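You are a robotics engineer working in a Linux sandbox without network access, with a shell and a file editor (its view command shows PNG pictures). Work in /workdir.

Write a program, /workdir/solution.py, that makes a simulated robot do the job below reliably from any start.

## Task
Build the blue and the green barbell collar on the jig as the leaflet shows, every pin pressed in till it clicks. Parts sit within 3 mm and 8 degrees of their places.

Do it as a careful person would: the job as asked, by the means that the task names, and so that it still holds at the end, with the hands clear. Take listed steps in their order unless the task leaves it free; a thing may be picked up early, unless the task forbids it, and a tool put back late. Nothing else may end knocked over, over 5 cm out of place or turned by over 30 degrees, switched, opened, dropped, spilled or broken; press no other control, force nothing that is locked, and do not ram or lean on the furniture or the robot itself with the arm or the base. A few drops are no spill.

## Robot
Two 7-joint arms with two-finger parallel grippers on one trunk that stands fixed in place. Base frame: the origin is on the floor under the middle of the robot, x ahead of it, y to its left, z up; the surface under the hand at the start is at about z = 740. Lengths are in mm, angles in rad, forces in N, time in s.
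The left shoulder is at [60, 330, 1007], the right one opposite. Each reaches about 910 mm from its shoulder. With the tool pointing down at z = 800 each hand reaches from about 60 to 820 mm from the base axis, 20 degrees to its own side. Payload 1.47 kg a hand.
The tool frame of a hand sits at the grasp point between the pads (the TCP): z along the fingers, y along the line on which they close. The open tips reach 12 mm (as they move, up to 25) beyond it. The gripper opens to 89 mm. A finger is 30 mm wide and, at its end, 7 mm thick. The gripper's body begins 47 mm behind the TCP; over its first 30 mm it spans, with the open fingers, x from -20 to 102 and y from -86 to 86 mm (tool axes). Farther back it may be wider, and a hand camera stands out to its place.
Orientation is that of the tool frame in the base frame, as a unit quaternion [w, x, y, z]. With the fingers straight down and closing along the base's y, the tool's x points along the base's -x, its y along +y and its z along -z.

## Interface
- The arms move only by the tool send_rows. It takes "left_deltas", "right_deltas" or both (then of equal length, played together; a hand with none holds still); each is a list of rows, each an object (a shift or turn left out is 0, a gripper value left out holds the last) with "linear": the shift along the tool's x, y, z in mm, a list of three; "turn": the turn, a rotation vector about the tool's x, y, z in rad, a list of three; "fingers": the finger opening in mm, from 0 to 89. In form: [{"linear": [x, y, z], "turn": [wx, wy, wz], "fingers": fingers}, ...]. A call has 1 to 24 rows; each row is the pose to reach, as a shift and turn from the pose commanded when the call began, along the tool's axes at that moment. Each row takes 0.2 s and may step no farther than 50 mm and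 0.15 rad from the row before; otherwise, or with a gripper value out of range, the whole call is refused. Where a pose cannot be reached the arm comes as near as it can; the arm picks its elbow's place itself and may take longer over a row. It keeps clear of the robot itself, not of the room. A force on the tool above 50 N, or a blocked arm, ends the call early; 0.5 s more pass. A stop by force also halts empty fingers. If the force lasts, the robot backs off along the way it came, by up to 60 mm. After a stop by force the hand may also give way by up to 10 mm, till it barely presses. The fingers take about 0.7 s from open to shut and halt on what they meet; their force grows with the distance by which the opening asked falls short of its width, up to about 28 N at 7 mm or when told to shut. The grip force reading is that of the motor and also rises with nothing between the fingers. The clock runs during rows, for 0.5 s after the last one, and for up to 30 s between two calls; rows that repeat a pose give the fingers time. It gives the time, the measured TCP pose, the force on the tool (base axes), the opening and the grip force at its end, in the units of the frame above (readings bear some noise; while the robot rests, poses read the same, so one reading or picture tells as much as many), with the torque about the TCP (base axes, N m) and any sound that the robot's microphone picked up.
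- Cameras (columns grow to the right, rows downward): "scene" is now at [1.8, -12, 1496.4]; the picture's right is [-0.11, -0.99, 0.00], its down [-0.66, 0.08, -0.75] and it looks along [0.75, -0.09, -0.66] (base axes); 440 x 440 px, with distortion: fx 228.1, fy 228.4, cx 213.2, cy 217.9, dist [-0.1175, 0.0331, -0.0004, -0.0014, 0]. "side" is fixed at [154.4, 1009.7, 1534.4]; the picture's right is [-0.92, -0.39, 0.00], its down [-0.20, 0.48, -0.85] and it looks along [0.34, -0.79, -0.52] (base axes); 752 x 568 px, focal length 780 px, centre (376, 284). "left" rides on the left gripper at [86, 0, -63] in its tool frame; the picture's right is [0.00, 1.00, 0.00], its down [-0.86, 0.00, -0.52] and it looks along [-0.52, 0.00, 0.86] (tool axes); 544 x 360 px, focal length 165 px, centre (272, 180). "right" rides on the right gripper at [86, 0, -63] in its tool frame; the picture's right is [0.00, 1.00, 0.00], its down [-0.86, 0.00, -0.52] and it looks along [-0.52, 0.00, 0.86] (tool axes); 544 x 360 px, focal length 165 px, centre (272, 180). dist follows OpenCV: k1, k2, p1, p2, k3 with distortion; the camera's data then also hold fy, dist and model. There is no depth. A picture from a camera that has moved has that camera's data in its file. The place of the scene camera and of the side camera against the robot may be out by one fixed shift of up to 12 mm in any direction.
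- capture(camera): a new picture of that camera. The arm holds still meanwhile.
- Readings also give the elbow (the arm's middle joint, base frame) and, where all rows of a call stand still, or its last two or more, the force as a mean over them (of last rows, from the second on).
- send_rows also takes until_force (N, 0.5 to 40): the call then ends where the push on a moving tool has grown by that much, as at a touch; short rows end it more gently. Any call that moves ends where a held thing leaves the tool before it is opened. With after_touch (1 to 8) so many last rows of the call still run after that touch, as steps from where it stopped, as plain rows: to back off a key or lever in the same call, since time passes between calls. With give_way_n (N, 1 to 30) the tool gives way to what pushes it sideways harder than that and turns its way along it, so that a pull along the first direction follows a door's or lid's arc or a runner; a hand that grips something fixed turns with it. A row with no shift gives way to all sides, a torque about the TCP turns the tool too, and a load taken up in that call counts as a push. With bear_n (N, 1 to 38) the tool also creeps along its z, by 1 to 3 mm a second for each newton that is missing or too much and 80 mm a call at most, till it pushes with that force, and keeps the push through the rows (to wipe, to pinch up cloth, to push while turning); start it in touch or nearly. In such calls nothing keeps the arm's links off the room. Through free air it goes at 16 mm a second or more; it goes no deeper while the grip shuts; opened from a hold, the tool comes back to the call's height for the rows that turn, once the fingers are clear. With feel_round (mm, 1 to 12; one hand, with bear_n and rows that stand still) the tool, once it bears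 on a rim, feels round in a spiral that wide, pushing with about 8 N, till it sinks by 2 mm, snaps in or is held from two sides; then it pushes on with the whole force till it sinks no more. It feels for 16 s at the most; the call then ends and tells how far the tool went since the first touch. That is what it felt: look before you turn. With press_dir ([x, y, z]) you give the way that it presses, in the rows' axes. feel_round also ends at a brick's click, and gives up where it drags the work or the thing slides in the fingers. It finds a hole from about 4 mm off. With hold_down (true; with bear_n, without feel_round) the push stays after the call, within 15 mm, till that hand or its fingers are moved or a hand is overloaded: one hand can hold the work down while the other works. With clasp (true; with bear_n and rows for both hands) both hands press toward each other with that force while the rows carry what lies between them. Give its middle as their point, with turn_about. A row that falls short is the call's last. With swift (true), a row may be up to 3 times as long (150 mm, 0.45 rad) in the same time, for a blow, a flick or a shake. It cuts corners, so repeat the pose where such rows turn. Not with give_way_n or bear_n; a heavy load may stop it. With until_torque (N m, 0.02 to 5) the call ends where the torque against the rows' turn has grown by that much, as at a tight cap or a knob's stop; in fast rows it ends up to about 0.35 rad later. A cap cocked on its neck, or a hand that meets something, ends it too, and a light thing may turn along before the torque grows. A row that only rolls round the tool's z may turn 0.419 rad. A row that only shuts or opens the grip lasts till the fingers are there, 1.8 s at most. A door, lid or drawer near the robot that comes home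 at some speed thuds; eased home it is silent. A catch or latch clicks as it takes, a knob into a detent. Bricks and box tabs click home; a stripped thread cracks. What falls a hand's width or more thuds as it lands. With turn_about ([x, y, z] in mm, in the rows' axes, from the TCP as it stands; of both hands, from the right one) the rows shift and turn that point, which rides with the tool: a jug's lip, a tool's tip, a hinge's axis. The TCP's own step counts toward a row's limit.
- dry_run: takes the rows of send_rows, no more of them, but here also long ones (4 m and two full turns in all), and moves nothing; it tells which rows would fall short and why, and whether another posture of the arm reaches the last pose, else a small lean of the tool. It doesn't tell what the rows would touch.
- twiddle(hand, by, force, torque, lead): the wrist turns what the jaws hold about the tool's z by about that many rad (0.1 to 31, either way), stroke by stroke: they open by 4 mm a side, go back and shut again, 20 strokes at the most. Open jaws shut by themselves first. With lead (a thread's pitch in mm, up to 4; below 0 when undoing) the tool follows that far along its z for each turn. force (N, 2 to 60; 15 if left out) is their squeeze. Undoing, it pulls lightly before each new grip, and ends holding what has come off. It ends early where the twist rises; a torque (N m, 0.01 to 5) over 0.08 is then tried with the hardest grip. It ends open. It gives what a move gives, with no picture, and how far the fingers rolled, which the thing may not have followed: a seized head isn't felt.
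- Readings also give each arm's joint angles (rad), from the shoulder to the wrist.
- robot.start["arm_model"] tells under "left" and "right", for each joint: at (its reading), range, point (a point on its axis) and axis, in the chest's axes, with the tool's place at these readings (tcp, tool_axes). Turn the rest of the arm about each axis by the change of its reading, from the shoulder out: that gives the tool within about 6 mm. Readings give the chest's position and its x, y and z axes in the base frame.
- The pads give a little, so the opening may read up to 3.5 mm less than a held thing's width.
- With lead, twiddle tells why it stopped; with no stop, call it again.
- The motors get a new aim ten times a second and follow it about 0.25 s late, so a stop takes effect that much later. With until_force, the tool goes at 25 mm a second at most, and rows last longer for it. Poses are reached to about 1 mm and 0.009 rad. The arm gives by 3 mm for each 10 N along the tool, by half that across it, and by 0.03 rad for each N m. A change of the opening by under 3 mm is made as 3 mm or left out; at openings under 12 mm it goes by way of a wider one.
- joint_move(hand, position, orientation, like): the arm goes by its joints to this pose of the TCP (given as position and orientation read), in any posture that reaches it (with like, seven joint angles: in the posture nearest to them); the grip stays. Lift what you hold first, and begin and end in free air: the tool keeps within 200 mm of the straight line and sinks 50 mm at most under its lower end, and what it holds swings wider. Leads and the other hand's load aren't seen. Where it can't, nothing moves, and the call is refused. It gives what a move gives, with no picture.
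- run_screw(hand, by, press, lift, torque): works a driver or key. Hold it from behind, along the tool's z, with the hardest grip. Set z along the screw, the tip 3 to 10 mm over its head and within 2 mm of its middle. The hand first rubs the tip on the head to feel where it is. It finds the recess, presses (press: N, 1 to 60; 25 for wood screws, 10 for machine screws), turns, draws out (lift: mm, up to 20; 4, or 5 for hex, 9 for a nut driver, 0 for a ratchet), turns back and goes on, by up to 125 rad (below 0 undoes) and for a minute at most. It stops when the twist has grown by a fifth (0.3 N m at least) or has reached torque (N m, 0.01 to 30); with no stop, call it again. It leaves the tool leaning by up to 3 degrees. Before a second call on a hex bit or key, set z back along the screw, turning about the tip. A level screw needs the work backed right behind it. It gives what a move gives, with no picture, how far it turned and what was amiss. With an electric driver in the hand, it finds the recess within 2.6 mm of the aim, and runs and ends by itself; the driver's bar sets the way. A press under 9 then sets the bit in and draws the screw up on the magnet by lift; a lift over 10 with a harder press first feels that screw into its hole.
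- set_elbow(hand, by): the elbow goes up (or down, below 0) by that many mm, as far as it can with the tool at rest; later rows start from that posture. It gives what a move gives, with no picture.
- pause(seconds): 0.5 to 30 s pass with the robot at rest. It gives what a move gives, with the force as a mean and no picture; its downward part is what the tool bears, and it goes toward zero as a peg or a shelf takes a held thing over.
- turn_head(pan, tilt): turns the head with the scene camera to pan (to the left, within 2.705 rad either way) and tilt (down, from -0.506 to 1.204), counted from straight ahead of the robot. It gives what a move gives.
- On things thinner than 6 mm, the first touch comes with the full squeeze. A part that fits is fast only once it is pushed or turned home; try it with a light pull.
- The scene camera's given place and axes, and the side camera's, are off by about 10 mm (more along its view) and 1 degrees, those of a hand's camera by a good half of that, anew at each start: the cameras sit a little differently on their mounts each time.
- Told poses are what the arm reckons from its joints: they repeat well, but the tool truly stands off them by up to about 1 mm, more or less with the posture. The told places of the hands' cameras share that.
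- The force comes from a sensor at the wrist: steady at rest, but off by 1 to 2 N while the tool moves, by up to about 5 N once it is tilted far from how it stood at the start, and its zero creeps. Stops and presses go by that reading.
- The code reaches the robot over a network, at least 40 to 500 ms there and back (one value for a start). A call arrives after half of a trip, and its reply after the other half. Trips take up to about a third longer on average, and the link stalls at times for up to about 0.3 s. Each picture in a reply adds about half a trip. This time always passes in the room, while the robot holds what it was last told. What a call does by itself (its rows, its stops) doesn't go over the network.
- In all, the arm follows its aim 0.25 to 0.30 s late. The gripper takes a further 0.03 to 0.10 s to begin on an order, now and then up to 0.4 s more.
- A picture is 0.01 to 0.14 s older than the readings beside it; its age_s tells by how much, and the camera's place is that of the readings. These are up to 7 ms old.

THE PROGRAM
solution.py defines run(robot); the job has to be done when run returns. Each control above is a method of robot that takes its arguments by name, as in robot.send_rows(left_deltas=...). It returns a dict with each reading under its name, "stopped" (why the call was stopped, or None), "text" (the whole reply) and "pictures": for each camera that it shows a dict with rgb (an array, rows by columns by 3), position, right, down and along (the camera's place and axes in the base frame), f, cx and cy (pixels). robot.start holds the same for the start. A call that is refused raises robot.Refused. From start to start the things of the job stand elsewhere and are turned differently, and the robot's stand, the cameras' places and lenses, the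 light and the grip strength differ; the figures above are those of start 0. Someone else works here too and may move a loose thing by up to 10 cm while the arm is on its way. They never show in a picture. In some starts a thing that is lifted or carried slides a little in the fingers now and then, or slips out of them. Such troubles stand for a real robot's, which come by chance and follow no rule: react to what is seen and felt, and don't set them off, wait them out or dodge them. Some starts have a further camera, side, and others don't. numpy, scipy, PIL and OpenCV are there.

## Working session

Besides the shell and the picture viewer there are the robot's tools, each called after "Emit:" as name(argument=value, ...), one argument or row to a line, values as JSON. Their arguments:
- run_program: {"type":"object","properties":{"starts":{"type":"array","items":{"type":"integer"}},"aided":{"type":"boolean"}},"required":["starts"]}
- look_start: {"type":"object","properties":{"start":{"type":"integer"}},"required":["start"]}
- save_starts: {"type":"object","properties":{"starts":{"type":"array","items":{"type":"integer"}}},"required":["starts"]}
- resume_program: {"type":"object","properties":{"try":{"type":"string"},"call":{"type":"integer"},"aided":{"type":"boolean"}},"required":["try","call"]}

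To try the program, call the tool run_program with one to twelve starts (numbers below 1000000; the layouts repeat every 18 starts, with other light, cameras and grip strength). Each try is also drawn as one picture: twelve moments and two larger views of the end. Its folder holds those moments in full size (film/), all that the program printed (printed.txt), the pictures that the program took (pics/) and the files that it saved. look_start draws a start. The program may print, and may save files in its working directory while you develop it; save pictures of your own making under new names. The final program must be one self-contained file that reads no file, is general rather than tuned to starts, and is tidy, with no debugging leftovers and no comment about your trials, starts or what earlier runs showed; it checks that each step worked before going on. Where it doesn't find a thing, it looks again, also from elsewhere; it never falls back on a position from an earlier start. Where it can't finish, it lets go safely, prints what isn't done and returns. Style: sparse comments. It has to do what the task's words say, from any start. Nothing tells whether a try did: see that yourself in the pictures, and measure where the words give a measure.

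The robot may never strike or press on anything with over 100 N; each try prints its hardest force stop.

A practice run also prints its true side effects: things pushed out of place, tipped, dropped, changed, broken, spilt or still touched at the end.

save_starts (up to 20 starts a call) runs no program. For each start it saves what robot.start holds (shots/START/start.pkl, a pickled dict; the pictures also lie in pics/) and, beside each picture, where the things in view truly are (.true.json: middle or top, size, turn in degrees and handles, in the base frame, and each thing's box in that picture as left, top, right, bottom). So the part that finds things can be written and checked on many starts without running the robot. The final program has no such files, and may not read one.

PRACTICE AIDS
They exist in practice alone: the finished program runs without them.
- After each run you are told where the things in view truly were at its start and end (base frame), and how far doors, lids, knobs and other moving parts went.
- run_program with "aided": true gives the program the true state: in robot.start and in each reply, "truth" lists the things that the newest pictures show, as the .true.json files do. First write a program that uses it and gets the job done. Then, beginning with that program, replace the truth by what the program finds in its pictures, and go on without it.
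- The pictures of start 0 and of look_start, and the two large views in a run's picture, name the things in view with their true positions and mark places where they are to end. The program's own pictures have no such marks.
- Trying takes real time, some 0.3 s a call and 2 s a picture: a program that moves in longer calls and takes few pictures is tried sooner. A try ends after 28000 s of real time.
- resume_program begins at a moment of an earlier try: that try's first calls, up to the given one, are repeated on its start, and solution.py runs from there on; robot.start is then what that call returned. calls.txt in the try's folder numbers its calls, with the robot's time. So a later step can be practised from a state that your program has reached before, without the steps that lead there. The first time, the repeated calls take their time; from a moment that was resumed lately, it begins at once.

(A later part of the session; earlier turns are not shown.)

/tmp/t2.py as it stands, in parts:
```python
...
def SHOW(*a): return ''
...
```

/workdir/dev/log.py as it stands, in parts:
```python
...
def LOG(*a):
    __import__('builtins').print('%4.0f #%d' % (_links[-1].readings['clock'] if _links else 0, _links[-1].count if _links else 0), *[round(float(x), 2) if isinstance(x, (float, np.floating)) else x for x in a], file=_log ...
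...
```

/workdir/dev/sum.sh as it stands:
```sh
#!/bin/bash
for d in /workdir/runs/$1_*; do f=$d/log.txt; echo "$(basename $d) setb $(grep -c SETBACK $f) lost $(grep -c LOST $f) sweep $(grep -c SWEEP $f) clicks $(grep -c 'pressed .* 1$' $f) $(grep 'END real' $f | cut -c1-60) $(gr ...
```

Emit:
run_program(
  starts=[36,37,38,39,40,41,42,43,44,45],
)

```text
start 36: the program ran to its end; ended at 1826 s after 1407 calls; force stops 0; side effects: none; picture: runs/032_start36/film.png
truly, at the start (base frame, mm): hinge jaw middle [818.0, 207.0, 760.0], turned 21.0 degrees; catch jaw middle [693.0, 207.0, 760.0], turned -18.0 degrees; lever jaw middle [698.0, 326.0, 760.0], turned 49.0 degrees; locking lever middle [558.0, 187.0, 750.0], turned -180.0 degrees; rubber pad middle [487.0, 112.0, 760.0], turned 0.0 degrees; rubber pad middle [487.0, 66.0, 760.0], turned 0.0 degrees; rubber pad middle [487.0, 20.0, 760.0], turned 0.0 degrees; hinge jaw middle [642.0, -250.0, 760.0], turned -105.0 degrees; catch jaw middle [804.0, -348.0, 760.0], turned 36.0 degrees; lever jaw middle [535.0, -384.0, 760.0], turned 61.0 degrees; locking lever middle [452.0, -265.0, 750.0], turned -88.0 degrees; rubber pad middle [487.0, -26.0, 760.0], turned 0.0 degrees; rubber pad middle [487.0, -72.0, 760.0], turned 0.0 degrees; rubber pad middle [487.0, -118.0, 760.0], turned 0.0 degrees; hinge pin middle [819.0, 336.0, 745.0], turned -69.0 degrees; hinge pin middle [441.0, -53.0, 745.0], turned 131.0 degrees
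truly, at the end (base frame, mm): hinge jaw middle [701.0, 67.0, 770.0], turned -90.0 degrees; catch jaw middle [662.0, 91.0, 770.0], turned -90.0 degrees; lever jaw middle [662.0, 44.0, 770.0], turned -90.0 degrees; locking lever middle [639.0, 85.0, 780.0], turned -90.0 degrees; rubber pad middle [662.0, 93.0, 770.0], turned 117.0 degrees; rubber pad middle [704.0, 67.0, 770.0], turned 1.0 degrees; rubber pad middle [661.0, 41.0, 770.0], turned -117.0 degrees; hinge jaw middle [700.0, -73.0, 770.0], turned -90.0 degrees; catch jaw middle [662.0, -49.0, 770.0], turned -90.0 degrees; lever jaw middle [662.0, -96.0, 770.0], turned -90.0 degrees; locking lever middle [639.0, -55.0, 780.0], turned -90.0 degrees; rubber pad middle [662.0, -46.0, 770.0], turned 117.0 degrees; rubber pad middle [705.0, -73.0, 770.0], turned 0.0 degrees; rubber pad middle [661.0, -99.0, 770.0], turned -117.0 degrees; hinge pin middle [696.0, -109.0, 779.0], turned 164.0 degrees; hinge pin middle [696.0, -37.0, 778.0], turned 102.0 degrees

start 37: the program ran to its end; ended at 1783 s after 1424 calls; force stops 0; side effects: none; picture: runs/032_start37/film.png
truly, at the start (base frame, mm): hinge jaw middle [715.0, 119.0, 760.0], turned 76.0 degrees; catch jaw middle [623.0, 103.0, 760.0], turned -127.0 degrees; lever jaw middle [492.0, 144.0, 760.0], turned -30.0 degrees; locking lever middle [541.0, 250.0, 750.0], turned 0.0 degrees; rubber pad middle [487.0, 12.0, 760.0], turned 0.0 degrees; rubber pad middle [487.0, -34.0, 760.0], turned 0.0 degrees; rubber pad middle [487.0, -80.0, 760.0], turned 0.0 degrees; hinge jaw middle [565.0, -367.0, 760.0], turned -144.0 degrees; catch jaw middle [795.0, -462.0, 760.0], turned -147.0 degrees; lever jaw middle [750.0, -347.0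, 760.0], turned 55.0 degrees; locking lever middle [615.0, -461.0, 750.0], turned -177.0 degrees; rubber pad middle [487.0, -126.0, 760.0], turned 0.0 degrees; rubber pad middle [487.0, -172.0, 760.0], turned 0.0 degrees; rubber pad middle [487.0, -218.0, 760.0], turned 0.0 degrees; hinge pin middle [670.0, -260.0, 745.0], turned 40.0 degrees; hinge pin middle [687.0, 244.0, 745.0], turned 78.0 degrees
truly, at the end (base frame, mm): hinge jaw middle [701.0, -33.0, 770.0], turned -90.0 degrees; catch jaw middle [663.0, -9.0, 770.0], turned -90.0 degrees; lever jaw middle [663.0, -56.0, 770.0], turned -90.0 degrees; locking lever middle [640.0, -14.0, 780.0], turned -90.0 degrees; rubber pad middle [662.0, -6.0, 770.0], turned 117.0 degrees; rubber pad middle [705.0, -32.0, 770.0], turned 0.0 degrees; rubber pad middle [662.0, -59.0, 770.0], turned -117.0 degrees; hinge jaw middle [701.0, -172.0, 770.0], turned -90.0 degrees; catch jaw middle [663.0, -149.0, 770.0], turned -90.0 degrees; lever jaw middle [663.0, -196.0, 770.0], turned -90.0 degrees; locking lever middle [639.0, -155.0, 780.0], turned -89.0 degrees; rubber pad middle [663.0, -147.0, 770.0], turned 117.0 degrees; rubber pad middle [705.0, -173.0, 770.0], turned 0.0 degrees; rubber pad middle [662.0, -199.0, 770.0], turned -117.0 degrees; hinge pin middle [629.0, -189.0, 779.0], turned -98.0 degrees; hinge pin middle [629.0, -49.0, 778.0], turned -145.0 degrees

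start 38: the program ran to its end; ended at 1643 s after 1334 calls; force stops 0; side effects: none; picture: runs/032_start38/film.png
truly, at the start (base frame, mm): hinge jaw middle [616.0, 287.0, 760.0], turned -101.0 degrees; catch jaw middle [454.0, 421.0, 760.0], turned -178.0 degrees; lever jaw middle [736.0, 409.0, 760.0], turned 135.0 degrees; locking lever middle [527.0, 283.0, 750.0], turned 173.0 degrees; rubber pad middle [437.0, 162.0, 760.0], turned 0.0 degrees; rubber pad middle [437.0, 116.0, 760.0], turned 0.0 degrees; rubber pad middle [437.0, 70.0, 760.0], turned 0.0 degrees; hinge jaw middle [487.0, -225.0, 760.0], turned -23.0 degrees; catch jaw middle [626.0, -295.0, 760.0], turned -133.0 degrees; lever jaw middle [731.0, -242.0, 760.0], turned 163.0 degrees; locking lever middle [432.0, -136.0, 750.0], turned 156.0 degrees; rubber pad middle [437.0, 24.0, 760.0], turned 0.0 degrees; rubber pad middle [437.0, -22.0, 760.0], turned 0.0 degrees; rubber pad middle [437.0, -68.0, 760.0], turned 0.0 degrees; hinge pin middle [596.0, 396.0, 745.0], turned -169.0 degrees; hinge pin middle [430.0, 276.0, 745.0], turned 133.0 degrees
truly, at the end (base frame, mm): hinge jaw middle [651.0, 117.0, 770.0], turned -91.0 degrees; catch jaw middle [612.0, 141.0, 770.0], turned -90.0 degrees; lever jaw middle [612.0, 94.0, 770.0], turned -90.0 degrees; locking lever middle [589.0, 135.0, 780.0], turned -90.0 degrees; rubber pad middle [612.0, 144.0, 770.0], turned 116.0 degrees; rubber pad middle [655.0, 117.0, 770.0], turned 0.0 degrees; rubber pad middle [612.0, 91.0, 770.0], turned -118.0 degrees; hinge jaw middle [651.0, -22.0, 770.0], turned -90.0 degrees; catch jaw middle [613.0, 1.0, 770.0], turned -90.0 degrees; lever jaw middle [613.0, -46.0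, 770.0], turned -90.0 degrees; locking lever middle [590.0, -5.0, 780.0], turned -90.0 degrees; rubber pad middle [612.0, 3.0, 770.0], turned 116.0 degrees; rubber pad middle [655.0, -22.0, 770.0], turned 0.0 degrees; rubber pad middle [612.0, -49.0, 770.0], turned -117.0 degrees; hinge pin middle [579.0, 101.0, 779.0], turned -147.0 degrees; hinge pin middle [646.0, 153.0, 778.0], turned 90.0 degrees

start 39: the program ran to its end; ended at 1897 s after 1338 calls; force stops 0; side effects: none; picture: runs/032_start39/film.png
truly, at the start (base frame, mm): hinge jaw middle [653.0, 56.0, 760.0], turned 76.0 degrees; catch jaw middle [528.0, 224.0, 760.0], turned 1.0 degrees; lever jaw middle [631.0, 309.0, 760.0], turned 67.0 degrees; locking lever middle [631.0, 188.0, 750.0], turned -91.0 degrees; rubber pad middle [387.0, 112.0, 760.0], turned 0.0 degrees; rubber pad middle [387.0, 66.0, 760.0], turned 0.0 degrees; rubber pad middle [387.0, 20.0, 760.0], turned 0.0 degrees; hinge jaw middle [385.0, -173.0, 760.0], turned 167.0 degrees; catch jaw middle [575.0, -188.0, 760.0], turned 60.0 degrees; lever jaw middle [588.0, -325.0, 760.0], turned 36.0 degrees; locking lever middle [424.0, -365.0, 750.0], turned 88.0 degrees; rubber pad middle [387.0, -26.0, 760.0], turned 0.0 degrees; rubber pad middle [387.0, -72.0, 760.0], turned 0.0 degrees; rubber pad middle [387.0, -118.0, 760.0], turned 0.0 degrees; hinge pin middle [474.0, 86.0, 745.0], turned -70.0 degrees; hinge pin middle [443.0, 250.0, 745.0], turned -4.0 degrees
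truly, at the end (base frame, mm): hinge jaw middle [601.0, 67.0, 770.0], turned -90.0 degrees; catch jaw middle [563.0, 91.0, 770.0], turned -90.0 degrees; lever jaw middle [562.0, 44.0, 770.0], turned -90.0 degrees; locking lever middle [540.0, 85.0, 780.0], turned -91.0 degrees; rubber pad middle [562.0, 94.0, 770.0], turned 117.0 degrees; rubber pad middle [604.0, 67.0, 770.0], turned 0.0 degrees; rubber pad middle [561.0, 42.0, 770.0], turned -116.0 degrees; hinge jaw middle [601.0, -72.0, 770.0], turned -90.0 degrees; catch jaw middle [562.0, -49.0, 770.0], turned -90.0 degrees; lever jaw middle [562.0, -96.0, 770.0], turned -90.0 degrees; locking lever middle [539.0, -55.0, 780.0], turned -90.0 degrees; rubber pad middle [561.0, -47.0, 770.0], turned 117.0 degrees; rubber pad middle [604.0, -72.0, 770.0], turned 0.0 degrees; rubber pad middle [562.0, -99.0, 770.0], turned -117.0 degrees; hinge pin middle [596.0, -36.0, 778.0], turned -76.0 degrees; hinge pin middle [596.0, -109.0, 778.0], turned -175.0 degrees

start 40: the program ran to its end; ended at 1931 s after 1422 calls; force stops 0; side effects: none; picture: runs/032_start40/film.png
truly, at the start (base frame, mm): hinge jaw middle [639.0, 221.0, 760.0], turned 88.0 degrees; catch jaw middle [471.0, 181.0, 760.0], turned -73.0 degrees; lever jaw middle [636.0, 320.0, 760.0], turned 88.0 degrees; locking lever middle [421.0, 305.0, 750.0], turned 35.0 degrees; rubber pad middle [387.0, 62.0, 760.0], turned 0.0 degrees; rubber pad middle [387.0, 16.0, 760.0], turned 0.0 degrees; rubber pad middle [387.0, -30.0, 760.0], turned 0.0 degrees; hinge jaw middle [657.0, -130.0, 760.0], turned 72.0 degrees; catch jaw middle [604.0, -238.0, 760.0], turned -80.0 degrees; lever jaw middle [468.0, -336.0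, 760.0], turned 7.0 degrees; locking lever middle [306.0, -357.0, 750.0], turned 105.0 degrees; rubber pad middle [387.0, -76.0, 760.0], turned 0.0 degrees; rubber pad middle [387.0, -122.0, 760.0], turned 0.0 degrees; rubber pad middle [387.0, -168.0, 760.0], turned 0.0 degrees; hinge pin middle [668.0, -35.0, 745.0], turned -31.0 degrees; hinge pin middle [356.0, 144.0, 745.0], turned -165.0 degrees
truly, at the end (base frame, mm): hinge jaw middle [601.0, 18.0, 770.0], turned -90.0 degrees; catch jaw middle [562.0, 41.0, 770.0], turned -90.0 degrees; lever jaw middle [562.0, -6.0, 770.0], turned -90.0 degrees; locking lever middle [539.0, 35.0, 780.0], turned -91.0 degrees; rubber pad middle [562.0, 43.0, 770.0], turned 117.0 degrees; rubber pad middle [604.0, 17.0, 770.0], turned 1.0 degrees; rubber pad middle [561.0, -9.0, 770.0], turned -117.0 degrees; hinge jaw middle [601.0, -123.0, 770.0], turned -90.0 degrees; catch jaw middle [563.0, -100.0, 770.0], turned -90.0 degrees; lever jaw middle [563.0, -146.0, 770.0], turned -90.0 degrees; locking lever middle [539.0, -105.0, 780.0], turned -88.0 degrees; rubber pad middle [561.0, -97.0, 770.0], turned 117.0 degrees; rubber pad middle [604.0, -123.0, 770.0], turned 2.0 degrees; rubber pad middle [562.0, -150.0, 770.0], turned -117.0 degrees; hinge pin middle [596.0, -19.0, 779.0], turned -78.0 degrees; hinge pin middle [529.0, -140.0, 778.0], turned -95.0 degrees

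start 41: the program ran to its end; ended at 1857 s after 1471 calls; force stops 0; side effects: none; picture: runs/032_start41/film.png
truly, at the start (base frame, mm): hinge jaw middle [441.0, 162.0, 760.0], turned 56.0 degrees; catch jaw middle [711.0, 250.0, 760.0], turned 18.0 degrees; lever jaw middle [572.0, 273.0, 760.0], turned 124.0 degrees; locking lever middle [583.0, 184.0, 750.0], turned -5.0 degrees; rubber pad middle [437.0, 12.0, 760.0], turned 0.0 degrees; rubber pad middle [437.0, -34.0, 760.0], turned 0.0 degrees; rubber pad middle [437.0, -80.0, 760.0], turned 0.0 degrees; hinge jaw middle [705.0, -444.0, 760.0], turned 8.0 degrees; catch jaw middle [614.0, -281.0, 760.0], turned -160.0 degrees; lever jaw middle [419.0, -459.0, 760.0], turned -157.0 degrees; locking lever middle [389.0, -324.0, 750.0], turned -42.0 degrees; rubber pad middle [437.0, -126.0, 760.0], turned 0.0 degrees; rubber pad middle [437.0, -172.0, 760.0], turned 0.0 degrees; rubber pad middle [437.0, -218.0, 760.0], turned 0.0 degrees; hinge pin middle [477.0, -284.0, 745.0], turned -15.0 degrees; hinge pin middle [376.0, 14.0, 745.0], turned -180.0 degrees
truly, at the end (base frame, mm): hinge jaw middle [651.0, -33.0, 770.0], turned -90.0 degrees; catch jaw middle [613.0, -10.0, 770.0], turned -90.0 degrees; lever jaw middle [613.0, -57.0, 770.0], turned -90.0 degrees; locking lever middle [589.0, -15.0, 780.0], turned -90.0 degrees; rubber pad middle [612.0, -7.0, 770.0], turned 117.0 degrees; rubber pad middle [654.0, -34.0, 770.0], turned 0.0 degrees; rubber pad middle [612.0, -59.0, 770.0], turned -117.0 degrees; hinge jaw middle [651.0, -173.0, 770.0], turned -90.0 degrees; catch jaw middle [612.0, -150.0, 770.0], turned -90.0 degrees; lever jaw middle [612.0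, -197.0, 770.0], turned -90.0 degrees; locking lever middle [589.0, -155.0, 780.0], turned -90.0 degrees; rubber pad middle [612.0, -147.0, 770.0], turned 117.0 degrees; rubber pad middle [655.0, -174.0, 770.0], turned 0.0 degrees; rubber pad middle [612.0, -199.0, 770.0], turned -117.0 degrees; hinge pin middle [646.0, -137.0, 779.0], turned 80.0 degrees; hinge pin middle [646.0, 3.0, 778.0], turned 105.0 degrees

start 42: the program ran to its end; ended at 2134 s after 1533 calls; force stops 0; side effects: none; picture: runs/032_start42/film.png
truly, at the start (base frame, mm): hinge jaw middle [622.0, 275.0, 760.0], turned 44.0 degrees; catch jaw middle [422.0, 205.0, 760.0], turned 83.0 degrees; lever jaw middle [554.0, 175.0, 760.0], turned 67.0 degrees; locking lever middle [332.0, -63.0, 750.0], turned -72.0 degrees; rubber pad middle [387.0, 12.0, 760.0], turned 0.0 degrees; rubber pad middle [387.0, -34.0, 760.0], turned 0.0 degrees; rubber pad middle [387.0, -80.0, 760.0], turned 0.0 degrees; hinge jaw middle [685.0, -412.0, 760.0], turned -114.0 degrees; catch jaw middle [613.0, -303.0, 760.0], turned 103.0 degrees; lever jaw middle [591.0, -454.0, 760.0], turned -48.0 degrees; locking lever middle [473.0, -344.0, 750.0], turned 79.0 degrees; rubber pad middle [387.0, -126.0, 760.0], turned 0.0 degrees; rubber pad middle [387.0, -172.0, 760.0], turned 0.0 degrees; rubber pad middle [387.0, -218.0, 760.0], turned 0.0 degrees; hinge pin middle [525.0, 248.0, 745.0], turned -8.0 degrees; hinge pin middle [591.0, 106.0, 745.0], turned 68.0 degrees
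truly, at the end (base frame, mm): hinge jaw middle [601.0, -33.0, 770.0], turned -90.0 degrees; catch jaw middle [562.0, -10.0, 770.0], turned -90.0 degrees; lever jaw middle [563.0, -56.0, 770.0], turned -90.0 degrees; locking lever middle [539.0, -15.0, 780.0], turned -89.0 degrees; rubber pad middle [561.0, -7.0, 770.0], turned 117.0 degrees; rubber pad middle [604.0, -33.0, 770.0], turned -2.0 degrees; rubber pad middle [562.0, -59.0, 770.0], turned -117.0 degrees; hinge jaw middle [601.0, -173.0, 770.0], turned -90.0 degrees; catch jaw middle [563.0, -149.0, 770.0], turned -90.0 degrees; lever jaw middle [563.0, -197.0, 770.0], turned -90.0 degrees; locking lever middle [540.0, -155.0, 780.0], turned -90.0 degrees; rubber pad middle [562.0, -147.0, 770.0], turned 116.0 degrees; rubber pad middle [605.0, -173.0, 770.0], turned 0.0 degrees; rubber pad middle [562.0, -199.0, 770.0], turned -118.0 degrees; hinge pin middle [596.0, -69.0, 779.0], turned -90.0 degrees; hinge pin middle [596.0, 3.0, 778.0], turned 66.0 degrees

start 43: the program ran to its end; ended at 1998 s after 1519 calls; force stops 0; side effects: none; picture: runs/032_start43/film.png
truly, at the start (base frame, mm): hinge jaw middle [682.0, 255.0, 760.0], turned -178.0 degrees; catch jaw middle [678.0, 175.0, 760.0], turned 32.0 degrees; lever jaw middle [746.0, 344.0, 760.0], turned -56.0 degrees; locking lever middle [620.0, 340.0, 750.0], turned 119.0 degrees; rubber pad middle [487.0, 112.0, 760.0], turned 0.0 degrees; rubber pad middle [487.0, 66.0, 760.0], turned 0.0 degrees; rubber pad middle [487.0, 20.0, 760.0], turned 0.0 degrees; hinge jaw middle [673.0, -238.0, 760.0], turned -134.0 degrees; catch jaw middle [798.0, -380.0, 760.0], turned 89.0 degrees; lever jaw middle [575.0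, -164.0, 760.0], turned -168.0 degrees; locking lever middle [600.0, -337.0, 750.0], turned 175.0 degrees; rubber pad middle [487.0, -26.0, 760.0], turned 0.0 degrees; rubber pad middle [487.0, -72.0, 760.0], turned 0.0 degrees; rubber pad middle [487.0, -118.0, 760.0], turned 0.0 degrees; hinge pin middle [831.0, 243.0, 745.0], turned 149.0 degrees; hinge pin middle [715.0, -155.0, 745.0], turned -109.0 degrees
truly, at the end (base frame, mm): hinge jaw middle [701.0, 67.0, 770.0], turned -89.0 degrees; catch jaw middle [662.0, 91.0, 770.0], turned -90.0 degrees; lever jaw middle [663.0, 44.0, 770.0], turned -90.0 degrees; locking lever middle [639.0, 85.0, 780.0], turned -89.0 degrees; rubber pad middle [661.0, 93.0, 770.0], turned 117.0 degrees; rubber pad middle [705.0, 68.0, 770.0], turned 0.0 degrees; rubber pad middle [662.0, 41.0, 770.0], turned -117.0 degrees; hinge jaw middle [701.0, -72.0, 770.0], turned -89.0 degrees; catch jaw middle [662.0, -49.0, 770.0], turned -90.0 degrees; lever jaw middle [663.0, -96.0, 770.0], turned -90.0 degrees; locking lever middle [639.0, -55.0, 780.0], turned -89.0 degrees; rubber pad middle [661.0, -46.0, 770.0], turned 118.0 degrees; rubber pad middle [705.0, -72.0, 770.0], turned 0.0 degrees; rubber pad middle [662.0, -99.0, 770.0], turned -117.0 degrees; hinge pin middle [696.0, -36.0, 778.0], turned 77.0 degrees; hinge pin middle [696.0, -109.0, 779.0], turned -64.0 degrees

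start 44: the program ran to its end; ended at 1930 s after 1421 calls; force stops 0; side effects: none; picture: runs/032_start44/film.png
truly, at the start (base frame, mm): hinge jaw middle [673.0, 180.0, 760.0], turned -46.0 degrees; catch jaw middle [580.0, 103.0, 760.0], turned 27.0 degrees; lever jaw middle [554.0, 219.0, 760.0], turned -69.0 degrees; locking lever middle [448.0, 133.0, 750.0], turned 132.0 degrees; rubber pad middle [387.0, 12.0, 760.0], turned 0.0 degrees; rubber pad middle [387.0, -34.0, 760.0], turned 0.0 degrees; rubber pad middle [387.0, -80.0, 760.0], turned 0.0 degrees; hinge jaw middle [505.0, -299.0, 760.0], turned 52.0 degrees; catch jaw middle [355.0, -435.0, 760.0], turned -7.0 degrees; lever jaw middle [433.0, -421.0, 760.0], turned 164.0 degrees; locking lever middle [370.0, -299.0, 750.0], turned -33.0 degrees; rubber pad middle [387.0, -126.0, 760.0], turned 0.0 degrees; rubber pad middle [387.0, -172.0, 760.0], turned 0.0 degrees; rubber pad middle [387.0, -218.0, 760.0], turned 0.0 degrees; hinge pin middle [493.0, 38.0, 745.0], turned -101.0 degrees; hinge pin middle [665.0, -172.0, 745.0], turned 57.0 degrees
truly, at the end (base frame, mm): hinge jaw middle [601.0, -33.0, 770.0], turned -90.0 degrees; catch jaw middle [563.0, -10.0, 770.0], turned -90.0 degrees; lever jaw middle [563.0, -57.0, 770.0], turned -91.0 degrees; locking lever middle [540.0, -15.0, 780.0], turned -90.0 degrees; rubber pad middle [562.0, -7.0, 770.0], turned 117.0 degrees; rubber pad middle [604.0, -33.0, 770.0], turned -1.0 degrees; rubber pad middle [562.0, -59.0, 770.0], turned -117.0 degrees; hinge jaw middle [601.0, -173.0, 770.0], turned -90.0 degrees; catch jaw middle [563.0, -150.0, 770.0], turned -90.0 degrees; lever jaw middle [562.0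, -197.0, 770.0], turned -90.0 degrees; locking lever middle [540.0, -156.0, 780.0], turned -92.0 degrees; rubber pad middle [562.0, -147.0, 770.0], turned 117.0 degrees; rubber pad middle [605.0, -173.0, 770.0], turned 0.0 degrees; rubber pad middle [562.0, -199.0, 770.0], turned -117.0 degrees; hinge pin middle [596.0, 3.0, 778.0], turned 50.0 degrees; hinge pin middle [529.0, -50.0, 778.0], turned -148.0 degrees

start 45: the program ran to its end; ended at 2322 s after 1676 calls; force stops 0; side effects: none; picture: runs/032_start45/film.png
truly, at the start (base frame, mm): hinge jaw middle [577.0, 77.0, 760.0], turned 90.0 degrees; catch jaw middle [478.0, 200.0, 760.0], turned 142.0 degrees; lever jaw middle [677.0, 191.0, 760.0], turned 166.0 degrees; locking lever middle [851.0, 311.0, 750.0], turned 33.0 degrees; rubber pad middle [487.0, 112.0, 760.0], turned 0.0 degrees; rubber pad middle [487.0, 66.0, 760.0], turned 0.0 degrees; rubber pad middle [487.0, 20.0, 760.0], turned 0.0 degrees; hinge jaw middle [689.0, -186.0, 760.0], turned -27.0 degrees; catch jaw middle [588.0, -247.0, 760.0], turned -11.0 degrees; lever jaw middle [575.0, -362.0, 760.0], turned 34.0 degrees; locking lever middle [488.0, -210.0, 750.0], turned 63.0 degrees; rubber pad middle [487.0, -26.0, 760.0], turned 0.0 degrees; rubber pad middle [487.0, -72.0, 760.0], turned 0.0 degrees; rubber pad middle [487.0, -118.0, 760.0], turned 0.0 degrees; hinge pin middle [726.0, 321.0, 745.0], turned -64.0 degrees; hinge pin middle [577.0, -77.0, 745.0], turned 125.0 degrees
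truly, at the end (base frame, mm): hinge jaw middle [701.0, 67.0, 770.0], turned -90.0 degrees; catch jaw middle [662.0, 90.0, 770.0], turned -90.0 degrees; lever jaw middle [663.0, 43.0, 770.0], turned -90.0 degrees; locking lever middle [639.0, 85.0, 780.0], turned -89.0 degrees; rubber pad middle [661.0, 93.0, 770.0], turned 117.0 degrees; rubber pad middle [704.0, 67.0, 770.0], turned 0.0 degrees; rubber pad middle [662.0, 41.0, 770.0], turned -116.0 degrees; hinge jaw middle [701.0, -73.0, 770.0], turned -90.0 degrees; catch jaw middle [663.0, -49.0, 770.0], turned -90.0 degrees; lever jaw middle [662.0, -96.0, 770.0], turned -90.0 degrees; locking lever middle [639.0, -54.0, 780.0], turned -90.0 degrees; rubber pad middle [662.0, -47.0, 770.0], turned 117.0 degrees; rubber pad middle [704.0, -73.0, 770.0], turned 0.0 degrees; rubber pad middle [662.0, -99.0, 770.0], turned -117.0 degrees; hinge pin middle [696.0, -36.0, 779.0], turned 74.0 degrees; hinge pin middle [696.0, 103.0, 779.0], turned 94.0 degrees
```

```bash
cd /workdir; dev/sum.sh 032
```

```text
032_start36 setb 1 lost 0 sweep 4 clicks 6 1826 #1407 END real 1530.9 rss 355 
032_start37 setb 2 lost 0 sweep 2 clicks 6 1783 #1424 END real 1539.66 rss 355 
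032_start38 setb 1 lost 0 sweep 2 clicks 6 1643 #1334 END real 1438.15 rss 355 
032_start39 setb 1 lost 0 sweep 2 clicks 6 1896 #1338 END real 1555.76 rss 357 
032_start40 setb 0 lost 0 sweep 0 clicks 6 1931 #1422 END real 1590.81 rss 353 
032_start41 setb 1 lost 1 sweep 2 clicks 6 1857 #1471 END real 1539.85 rss 355 
032_start42 setb 4 lost 0 sweep 3 clicks 6 2134 #1533 END real 1755.19 rss 354 
032_start43 setb 1 lost 0 sweep 3 clicks 6 1998 #1519 END real 1670.23 rss 356 
032_start44 setb 0 lost 0 sweep 1 clicks 6 1930 #1421 END real 1601.53 rss 356 
032_start45 setb 3 lost 1 sweep 6 clicks 6 2322 #1676 END real 1913.78 rss 356 
```

```bash
cd /workdir && ls && wc -l src/* && grep -c "LOG\|SHOW" src/* && grep SETBACK runs/032_*/log.txt | cut -c1-220
```

```text
bak
dev
pics
runs
shots
solution.py
src
start0
v
    94 src/a_geo.py
   222 src/b_shapes.py
   337 src/c_vision.py
   209 src/d_arm.py
    97 src/e_room.py
   267 src/f_bench.py
   375 src/g_plan.py
   254 src/h_scout.py
   556 src/i_job.py
  2411 total
src/a_geo.py:0
src/b_shapes.py:0
src/c_vision.py:0
src/d_arm.py:3
src/e_room.py:0
src/f_bench.py:8
src/g_plan.py:0
src/h_scout.py:4
src/i_job.py:26
runs/032_start36/log.txt: 566 #424 SETBACK the lever jaw is no longer where it was 
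runs/032_start37/log.txt: 380 #281 SETBACK the fingers did not get the catch jaw 
runs/032_start37/log.txt: 456 #338 SETBACK it does not go down into its place 
runs/032_start38/log.txt: 233 #184 SETBACK the hinge jaw is no longer where it was 
runs/032_start39/log.txt:1225 #849 SETBACK the fingers did not get the pin 
runs/032_start41/log.txt: 373 #282 SETBACK stopped in row 2 (right hand): the held thing left the tool; the commanded pose is now the measured one 
runs/032_start42/log.txt: 266 #183 SETBACK it does not go down into its place 
runs/032_start42/log.txt:1238 #863 SETBACK the fingers met something on the way down 
runs/032_start42/log.txt:1256 #879 SETBACK the fingers met something on the way down 
runs/032_start42/log.txt:2023 #1448 SETBACK it does not find its way in 
runs/032_start43/log.txt:1767 #1342 SETBACK it does not find its way in 
runs/032_start45/log.txt: 468 #317 SETBACK the hinge jaw is no longer where it was 
runs/032_start45/log.txt: 830 #575 SETBACK stopped in row 4 (right hand): the held thing left the tool; the commanded pose is now the measured one 
runs/032_start45/log.txt:1192 #843 SETBACK the fingers met something on the way down 
```

```bash
cd /workdir && cat dev/build.py dev/log.py dev/lint.py dev/sum.sh && cat src/a_geo.py src/b_shapes.py
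```

```text
# python dev/build.py [extra dev files...]  -> solution.py
import sys,glob
s=''.join(open(f).read() for f in sorted(glob.glob('/workdir/src/[a-z]_*.py')))
for f in sys.argv[1:]: s+='\n\n'+open(f).read()
open('/workdir/solution.py','w').write(s); compile(s,'solution.py','exec'); print(len(s.splitlines()),'lines')
import pickle, time, traceback
np.set_printoptions(suppress=True, linewidth=200, precision=1)
import resource; _rec = open('views.pkl', 'wb'); _log = open('log.txt', 'w'); _t0 = time.time(); _shots = []; _links = []; _shows = []; _builders = []
def LOG(*a):
    __import__('builtins').print('%4.0f #%d' % (_links[-1].readings['clock'] if _links else 0, _links[-1].count if _links else 0), *[round(float(x), 2) if isinstance(x, (float, np.floating)) else x for x in a], file=_log, flush=True)
def SHOW(view, things, tag):
    _shows.append((view.number, view.slip.copy(), [(t.kind, t.colour, t.pose.copy()) for t in things], tag)); return 'S%d' % (len(_shows) - 1)
_li, _lc = Link.__init__, Link.call
def _init(self, robot): _li(self, robot); _links.append(self); self.count = 0
def _call(self, control, **k):
    self.count += 1; r = _lc(self, control, **k)
    extra = [l for l in r['text'].splitlines() if not l.startswith(('left_', 'right_', 'clock', 'chest', 'head pan')) and 'as was asked' not in l and 'joints allow' not in l and l.strip()]
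    if extra: LOG('   >', ' | '.join(extra)[:300])
    return r
Link.__init__, Link.call = _init, _call
_ar = Arm.reaches
def _reaches(self, chain): self.link.count += 1; return _ar(self, chain)
Arm.reaches = _reaches
_vi = View.__init__
def _view(self, arm, picture, gap):
    _vi(self, arm, picture, gap); self.number = len(_shots); _shots.append(_rec.tell()); pickle.dump((arm.side, picture, gap), _rec); _rec.flush()
    if self.number > 1: arm.link.count += 1
View.__init__ = _view
_bi = Builder.__init__
def _binit(self, robot): _bi(self, robot); _builders.append(self)
Builder.__init__ = _binit
_run = run
def run(robot):
    try: _run(robot)
    except Exception as e:
        LOG(traceback.format_exc()); print('FAILED', repr(e)[:100])
    LOG('END real', time.time() - _t0, 'rss', _rss()); _dump()
def _rss(): return resource.getrusage(resource.RUSAGE_SELF).ru_maxrss // 1024
def _dump():
    b = _builders[-1]
    out = {'arms': {a.side: (a.mount, a.offset) for a in b.arms}, 'things': [(t.kind, t.colour, t.pose) for t in b.bench.things], 'shows': _shows}
    pickle.dump(({k: v for k, v in (_starts[0] if _starts else b.link.robot.start).items() if k != 'pictures'}, _shots, out), open('shots.pkl', 'wb'))
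def _plain(t): return t and (t.kind, t.colour, t.pose.copy())
def _state(b):
    n = b.bench; r = {k: v for k, v in b.link.readings.items() if k != 'pictures'}; s = {k: v for k, v in _starts[0].items() if k != 'pictures'}
    return dict(start=s, readings=r, count=b.link.count, arms=[(a.mount, a.offset, a.bias, a.skews) for a in b.arms], jig=n.jig.pose, rack=n.rack.pose, leaflet=_plain(n.leaflet),
                loose=[_plain(t) for t in n.loose], hints=dict(n.hints), tasks=[(_plain(t.thing), t.done) for t in b.tasks])
_starts = []; print = lambda *a: (LOG('PRINT', *a), __import__('builtins').print(str(a[0])[:90])); _co = Builder.step; _states = {}; _now = [None]
def _step(self, task, clearing=False):
    if not _starts: _starts.append(self.link.robot.start)
    k = -1 if clearing else self.tasks.index(task)
    if k != _now[0]:
        _now[0] = k; _states.setdefault(k, pickle.dumps(_state(self))); pickle.dump(_states, open('states.pkl', 'wb')); LOG('TASK', k, task.name, 'real %.0f' % (time.time() - _t0), 'rss', _rss())
    _dump()
    return _co(self, task, clearing)
Builder.step = _step
import ast,sys,builtins,symtable,re,collections
src=open(sys.argv[1] if len(sys.argv)>1 else '/workdir/solution.py').read(); tree=ast.parse(src); top=symtable.symtable(src,'s','exec')
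glob={s.get_name() for s in top.get_symbols() if s.is_assigned() or s.is_imported() or s.is_namespace()}; used=set()
def walk(t):
    for s in t.get_symbols():
        if s.is_global() and s.is_referenced():
            used.add(s.get_name())
            if s.get_name() not in glob|{'LOG','SHOW','traceback'} and not hasattr(builtins,s.get_name()): print('undefined',s.get_name(),t.get_name())
    for c in t.get_children(): walk(c)
walk(top); print('unused globals',sorted(g for g in glob-used if g[0]!='_'))
A=[n for n in ast.walk(tree) if isinstance(n,ast.Attribute)]
defs={n.name for n in ast.walk(tree) if isinstance(n,ast.FunctionDef)}|{n.attr for n in A if isinstance(n.ctx,ast.Store)}|{n.id for c in ast.walk(tree) if isinstance(c,ast.ClassDef) for s in c.body if isinstance(s,ast.Assign) for n in ast.walk(s) if isinstance(n,ast.Name)}
for m in re.findall(r"namedtuple\('\w+', '(.*?)'",src): defs|=set(m.split())
import numpy as np,cv2,itertools,functools,contextlib
known=set().union(*[dir(x) for x in (np,np.ndarray,cv2,itertools,functools,contextlib,list,dict,str,np.linalg,np.add,set)])
print('unknown attrs',sorted({n.attr for n in A}-defs-known))
meths={f.name for c in ast.walk(tree) if isinstance(c,ast.ClassDef) for f in c.body if isinstance(f,ast.FunctionDef)}|{n.attr for n in A if isinstance(n.ctx,ast.Store)}
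print('unused members',sorted(m for m in meths-{n.attr for n in A if isinstance(n.ctx,ast.Load)} if m[0]!='_'))
for f in ast.walk(tree):
    if isinstance(f,ast.FunctionDef):
        N=[n for n in ast.walk(f) if isinstance(n,ast.Name)]
        u={n.id for n in N if isinstance(n.ctx,ast.Store)}|{a.arg for a in f.args.args}; u-={n.id for n in N if isinstance(n.ctx,ast.Load)}|{'_','self'}
        if u: print('unused local',f.name,u)
print('long lines',sum(len(l)>130 for l in src.splitlines()),'lines',len(src.splitlines()))
#!/bin/bash
for d in /workdir/runs/$1_*; do f=$d/log.txt; echo "$(basename $d) setb $(grep -c SETBACK $f) lost $(grep -c LOST $f) sweep $(grep -c SWEEP $f) clicks $(grep -c 'pressed .* 1$' $f) $(grep 'END real' $f | cut -c1-60) $(grep PRINT $f | cut -c1-100)"; done
"""Builds the blue and the green barbell collar on the jig, in the leaflet's order.

Lengths are in mm, angles in rad unless called degrees, poses are 4 x 4 matrices in the base frame.
"""
import contextlib
import functools
import itertools
from collections import defaultdict, namedtuple

import cv2
import numpy as np
from scipy.spatial import ConvexHull
from scipy.spatial.transform import Rotation

X, Y, Z = np.eye(3)
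inv, norm, rad = np.linalg.inv, np.linalg.norm, np.radians


class Setback(Exception):
    """A step did not work out, but may be tried again."""


class OutOfReach(Setback):
    """The arm cannot get to a pose."""


class Deadlock(Exception):
    """The job cannot go on."""


# ---------------------------------------------------------------- poses

def frame(axes, place):
    pose = np.eye(4)
    pose[:3, :3], pose[:3, 3] = axes, place
    return pose


def shift(place):
    return frame(np.eye(3), place)


def turn(vector):
    return frame(cv2.Rodrigues(np.array(vector, float))[0], 0)


def flat(x, y, z, yaw):
    return shift((x, y, z)) @ turn(yaw * Z)


def about(point, motion):
    """Shifts by motion[:3] and turns by motion[3:] about the point."""
    return shift(point + motion[:3]) @ turn(motion[3:]) @ shift(-point)


def turn_of(pose):
    return Rotation.from_matrix(pose[:3, :3]).as_rotvec()


def moved(pose, points):
    return points @ pose[:3, :3].T + pose[:3, 3]


def unit(vectors):
    return vectors / (norm(vectors, axis=-1, keepdims=True) + 1e-9)


def wrap(angle):
    return (angle + np.pi) % (2 * np.pi) - np.pi


def swing(start, end):
    """The least turn that takes one direction to another."""
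    axis = np.cross(start, end)
    if norm(axis) < 1e-6:
        axis = 1e-9 * X
    return axis / norm(axis) * np.arctan2(norm(axis), start @ end)


def lattice(*spans):
    return np.stack(np.meshgrid(*spans, indexing='ij'), -1).reshape(-1, len(spans)).astype(float)


def round_kernel(radius):
    return cv2.getStructuringElement(cv2.MORPH_ELLIPSE, (2 * radius + 1, 2 * radius + 1))


def directions(count):
    """That many unit vectors, spread evenly."""
    z, angle = np.linspace(-1, 1, count), 2.39996 * np.arange(count)
    return np.c_[np.sqrt(1 - z * z) * np.cos(angle), np.sqrt(1 - z * z) * np.sin(angle), z]


DOWN = turn(np.pi * Y)


# ---------------------------------------------------------------- shapes

def polar(radius, degrees):
    return radius * np.stack([np.cos(rad(degrees)), np.sin(rad(degrees))], -1)


def bearing(vector):
    return np.degrees(np.arctan2(vector[1], vector[0]))


def arc(centre, radius, start, end, count):
    return centre + polar(radius, np.linspace(start, end, count))


def disc(centre, radius):
    return arc(centre, radius, 0, 360, 49 if radius > 15 else 25)[:-1]


def box(x0, x1, y0, y1):
    return np.array([(x0, y0), (x1, y0), (x1, y1), (x0, y1)], float)


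def spun(outline, degrees):
    return np.array(outline, float) @ turn(rad(degrees) * Z)[:2, :2].T


def capsule(start, end, radius):
    way = bearing(np.subtract(end, start))
    return np.vstack([arc(end, radius, way - 90, way + 90, 9), arc(start, radius, way + 90, way + 270, 9)])


def prism(outline, low, high, top=None):
    """The lower and the upper rim of an upright prism or frustum, anticlockwise."""
    way = 1 if cv2.contourArea(np.float32(outline), True) > 0 else -1
    return tuple(np.c_[rim[::way], np.full(len(rim), z)]
                 for rim, z in ((outline, low), (outline if top is None else top, high)))


class Solid:
    """A shape made of prisms, with marks (outlines of holes) on their upper faces."""
    CELL = 0.3

    def __init__(self, prisms, marks=(), step=1.5, grain=1.2):
        corners = np.vstack([rim for rims in prisms for rim in rims])
        self.low, self.high = corners.min(0), corners.max(0)
        self.levels = np.unique(corners[:, 2])
        width, depth = ((self.high - self.low)[:2] / self.CELL).astype(int) + 5
        self.slabs = np.zeros((len(self.levels) + 1, depth, width), np.uint8)
        for rims in prisms:
            slim = min(rims, key=lambda rim: np.ptp(rim[:, 0]))
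            outline = np.int32(np.round(((slim - self.low)[:, :2] / self.CELL + 2) * 16))
            for k in np.nonzero((self.levels > rims[0][0, 2]) & (self.levels <= rims[1][0, 2]))[0]:
                cv2.fillPoly(self.slabs[k], [outline], 1, shift=4)
        cells = lattice(*[np.linspace(a + .1, b - .1, int((b - a) / grain) + 2) for a, b in zip(self.low, self.high)])
        cells = cells[self.holds(cells)]
        buried = np.all([self.holds(cells + way * grain) for way in (X, Y, Z, -X, -Y, -Z)], 0)
        self.middle, self.skin = cells.mean(0), cells[~buried]
        self.radius = norm(corners - self.middle, axis=1).max()
        self.hull = corners[ConvexHull(corners).vertices]
        edges = [edge for rims in prisms for edge in self.prism_edges(*rims, step)]
        for outline, z in marks:
            points, runs, _ = self.along_rim(prism(outline, z, z)[0], step)
            edges.append((points, runs, 0 * runs + Z, 0 * runs + Z, np.ones(len(runs), bool)))
        self.points, self.runs, self.face_a, self.face_b, self.sharp = map(np.concatenate, zip(*edges))

    def holds(self, points):
        cell = np.rint((points[..., :2] - self.low[:2]) / self.CELL + 2).astype(int)
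        return self.slabs[np.searchsorted(self.levels, points[..., 2]), cell[..., 1].clip(0, self.slabs.shape[1] - 1),
                          cell[..., 0].clip(0, self.slabs.shape[2] - 1)] > 0

    @staticmethod
    def along_rim(rim, step):
        sides = np.roll(rim, -1, 0) - rim
        ends = np.r_[0, np.cumsum(norm(sides, axis=1))]
        count = max(12, int(ends[-1] / step))
        way = (np.arange(count) + .5) / count * ends[-1]
        side = np.searchsorted(ends, way) - 1
        runs = unit(sides[side])
        return rim[side] + runs * (way - ends[side])[:, None], runs, side

    def prism_edges(self, low, top, step):
        """Points on the exposed convex edges, each with its direction, its two faces' normals and its sharpness."""
        sides = unit(np.roll(low, -1, 0) - low)
        faces = unit(np.cross(sides, top - low))
        for rim, up in ((low, -Z), (top, Z)):
            points, runs, side = self.along_rim(rim, step)
            aside = .7 * (np.cross(runs, Z) - up)
            free = ~self.holds(points + aside) & ~self.holds(points - aside)
            yield points[free], runs[free], faces[side][free], 0 * runs[free] + up, free[free]
        count = int((top - low)[0, 2] / step)
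        corner = np.repeat(np.nonzero(np.cross(np.roll(sides, 1, 0), sides)[:, 2] > 0)[0], count)
        share = (np.arange(len(corner)) % max(count, 1) + .5) / max(count, 1)
        runs, before, after = (top - low)[corner], faces[corner - 1], faces[corner]
        points = low[corner] + runs * share[:, None]
        free = ~self.holds(points + .7 * before) & ~self.holds(points + .7 * after)
        yield points[free], unit(runs[free]), before[free], after[free], np.sum(before * after, 1)[free] < .6

    def rests(self):
        """The ways in which it can lie on the level 0, the usual one first."""
        planes, poses = ConvexHull(self.hull).equations, []
        heights = -planes[:, 3] - planes[:, :3] @ self.middle
        for k in np.argsort(heights + 99 * (planes[:, 2] > -.99)):
            down = planes[k, :3]
            foot = self.middle + down * heights[k]
            if (planes[:, :3] @ foot + planes[:, 3]).max() < .02 and all(pose[2, :3] @ down > -.93 for pose in poses):
                poses.append(shift(-planes[k, 3] * Z) @ turn(swing(down, -Z)))
        return poses

    def edges_from(self, eye):
        """Creases and outlines that face the eye, and points just clear of them."""
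        front_a, front_b = (np.sum(face * (eye - self.points), 1) > 0 for face in (self.face_a, self.face_b))
        keep = (front_a != front_b) | (self.sharp & front_a)
        points = self.points[keep]
        return points, self.runs[keep], points + .7 * unit(self.face_a[keep] + self.face_b[keep])


# Collar parts share one frame: its origin is the foot of the jig's boss, x points right and y away.
BORE, RIM, HALF, TOP = 29.05, 38.86, 19.5, 39.5
KNUCKLES = polar(41.93, np.array([150, 30]))
POST, EYE = np.array([-16.75, -46]), np.array([16.75, -46])
HANDLE = np.array([(-26.3, -45.5), (-36, -38.8), (-47.8, -25), (-57.25, -18.2)])
SLOTS = {'hinge jaw': 90, 'catch jaw': 206.8, 'lever jaw': 333.2}
BOSS_TOP, PLATE, PITCH = 19.5, 10, 46
PIN_LENGTH, HEAD, PAD_HEIGHT = 42, 9, 40


def jaw_wall(start, end, slot, cuts=()):
    """Outline of a jaw's wall between two bearings, cut back around the given knuckles."""
    rays = arc(0, 1, start, end, 100)
    outer = np.full(len(rays), RIM)
    for knuckle in cuts:
        depth = (rays @ knuckle) ** 2 - knuckle @ knuckle + 9.3 ** 2
        outer = np.where(depth > 0, np.minimum(outer, rays @ knuckle - np.sqrt(abs(depth))), outer)
    groove = [(10.56, 27.06), (10.56, 29.07), (4.82, 29.07), (6.62, 33.98)]
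    groove = spun([(-x, y) for x, y in groove] + groove[::-1], slot - 90)
    return np.vstack([rays * outer[:, None], arc(0, BORE, end, slot + 21.3, 14)[:-1], groove,
                      arc(0, BORE, slot - 21.3, start, 14)[1:]])


def hinge_jaw():
    walls = [prism(jaw_wall(31.2, 148.8, 90), 0, HALF), prism(jaw_wall(31.2, 148.8, 90, KNUCKLES), HALF, TOP)]
    return Solid(walls + [prism(disc(k, 8.4), 0, HALF) for k in KNUCKLES], [(disc(k, 3.1), HALF) for k in KNUCKLES])


def side_jaw(with_post):
    mirror = np.array([1 if with_post else -1, 1])
    lug = np.vstack([arc(POST, 8.4, 160.3, 340.3, 13), POST + spun([(-14, 8.9), (-14, -8.9)], 250.3)])
    span = (151.2, 264.8, SLOTS['catch jaw'])
    prisms = [prism(jaw_wall(*span, KNUCKLES[:1]) * mirror, 0, 20.4), prism(jaw_wall(*span) * mirror, 20.4, TOP),
              prism(disc(KNUCKLES[0] * mirror, 8.4), 20.4, TOP), prism(lug * mirror, 0, 19.3)]
    marks = [(disc(KNUCKLES[0] * mirror, 3.1), TOP)]
    if with_post:
        prisms += [prism(disc(POST, 4.05), 19.3, 35.9), prism(disc(POST, 4.05), 35.9, 37.7, disc(POST, 2.6))]
    else:
        marks.append((disc(EYE, 3.1), 19.3))
    return Solid(prisms, marks)


def locking_lever():
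    notch = np.vstack([arc(POST, 9.5, 119.5, 423.5, 30), arc(POST, 4.45, 1.5, -178.5, 12)]) - (0, .9)
    bars = [capsule(EYE, (-7.9, -50.35), 4.57)] + [capsule(a, b, 4.56) for a, b in zip(HANDLE, HANDLE[1:])]
    return Solid([prism(outline, 0, HALF) for outline in [disc(EYE, 8.5), notch] + bars], [(disc(EYE, 3.05), HALF)])


def hinge_pin():
    """The origin lies under the head."""
    tip = HEAD - PIN_LENGTH
    return Solid([prism(disc(0, 5.9), 0, HEAD), prism(disc(0, 2.85), tip + 4, 0),
                  prism(disc(0, 1.4), tip, tip + 4, disc(0, 2.85))], step=1.0, grain=0.8)


def rubber_pad():
    """The origin lies at the foot of the plate's back, y points to the dovetail."""
    prisms = []
    for full, slim in ((box(-10, 10, -3, 0), box(-7.8, 7.8, -3, 0)),
                       (np.array([(-4.3, 0), (4.3, 0), (6, 5), (-6, 5)]),
                        np.array([(-2.6, 0), (2.6, 0), (4, 4.5), (-4, 4.5)]))):
        prisms += [prism(slim, 0, 2.2, full), prism(full, 2.2, 37.8), prism(full, 37.8, PAD_HEIGHT, slim)]
    return Solid(prisms, step=1.2, grain=0.9)


def jig_plate():
    prisms = [prism(box(-140, 140, -78, 62), -9.4, -1.2)]
    for boss in ((-70, 0), (70, 0)):
        prisms += [prism(disc(boss, 25.05), -1.2, 17.3), prism(disc(boss, 25.05), 17.3, BOSS_TOP, disc(boss, 23.1))]
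    return Solid(prisms, [(disc(screw, 3.55), .5) for screw in lattice((-131, 131), (-69, 53))], 3, 2)


def pad_rack():
    holes = [(disc(((k - 2.5) * PITCH, 48.2), 3.6), 34.9) for k in range(6)]
    return Solid([prism(box(-138, 138, -13.7, 34.3), 0, 15.9), prism(box(-138, 138, 34.3, 62.1), 0, 34.9)], holes, 3, 2)


def leaflet_board(height):
    """The leaflet up to that height, with the frames printed in its lowest row."""
    frames = [box(-203, 0, 10, 97), box(0, 203, 10, 97), box(32, 170, 14, 82)]
    return Solid([prism(box(-212, 212, 3, height), -3, 0)], [(outline, 0) for outline in frames], 6, 3)


SOLIDS = {'jig': jig_plate(), 'rack': pad_rack(), 'leaflet': leaflet_board(308), 'leaflet row': leaflet_board(97),
          'hinge jaw': hinge_jaw(), 'catch jaw': side_jaw(True), 'lever jaw': side_jaw(False),
          'lever': locking_lever(), 'pin': hinge_pin(), 'pad': rubber_pad()}


class Thing:
    def __init__(self, kind, colour, pose):
        self.kind, self.colour, self.pose, self.solid = kind, colour, pose, SOLIDS[kind]

    @property
    def middle(self):
        return moved(self.pose, self.solid.middle)

    def offset(self, pose):
        """How far any part of it is from where it would be in that pose."""
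        return norm(moved(self.pose, self.solid.hull) - moved(pose, self.solid.hull), axis=1).max()

    def overlap(self, others):
        """The share of its skin that lies within the other things."""
        skin = moved(self.pose, self.solid.skin)
        return sum(other.solid.holds(moved(inv(other.pose), skin)).mean() for other in others if other is not self)
```

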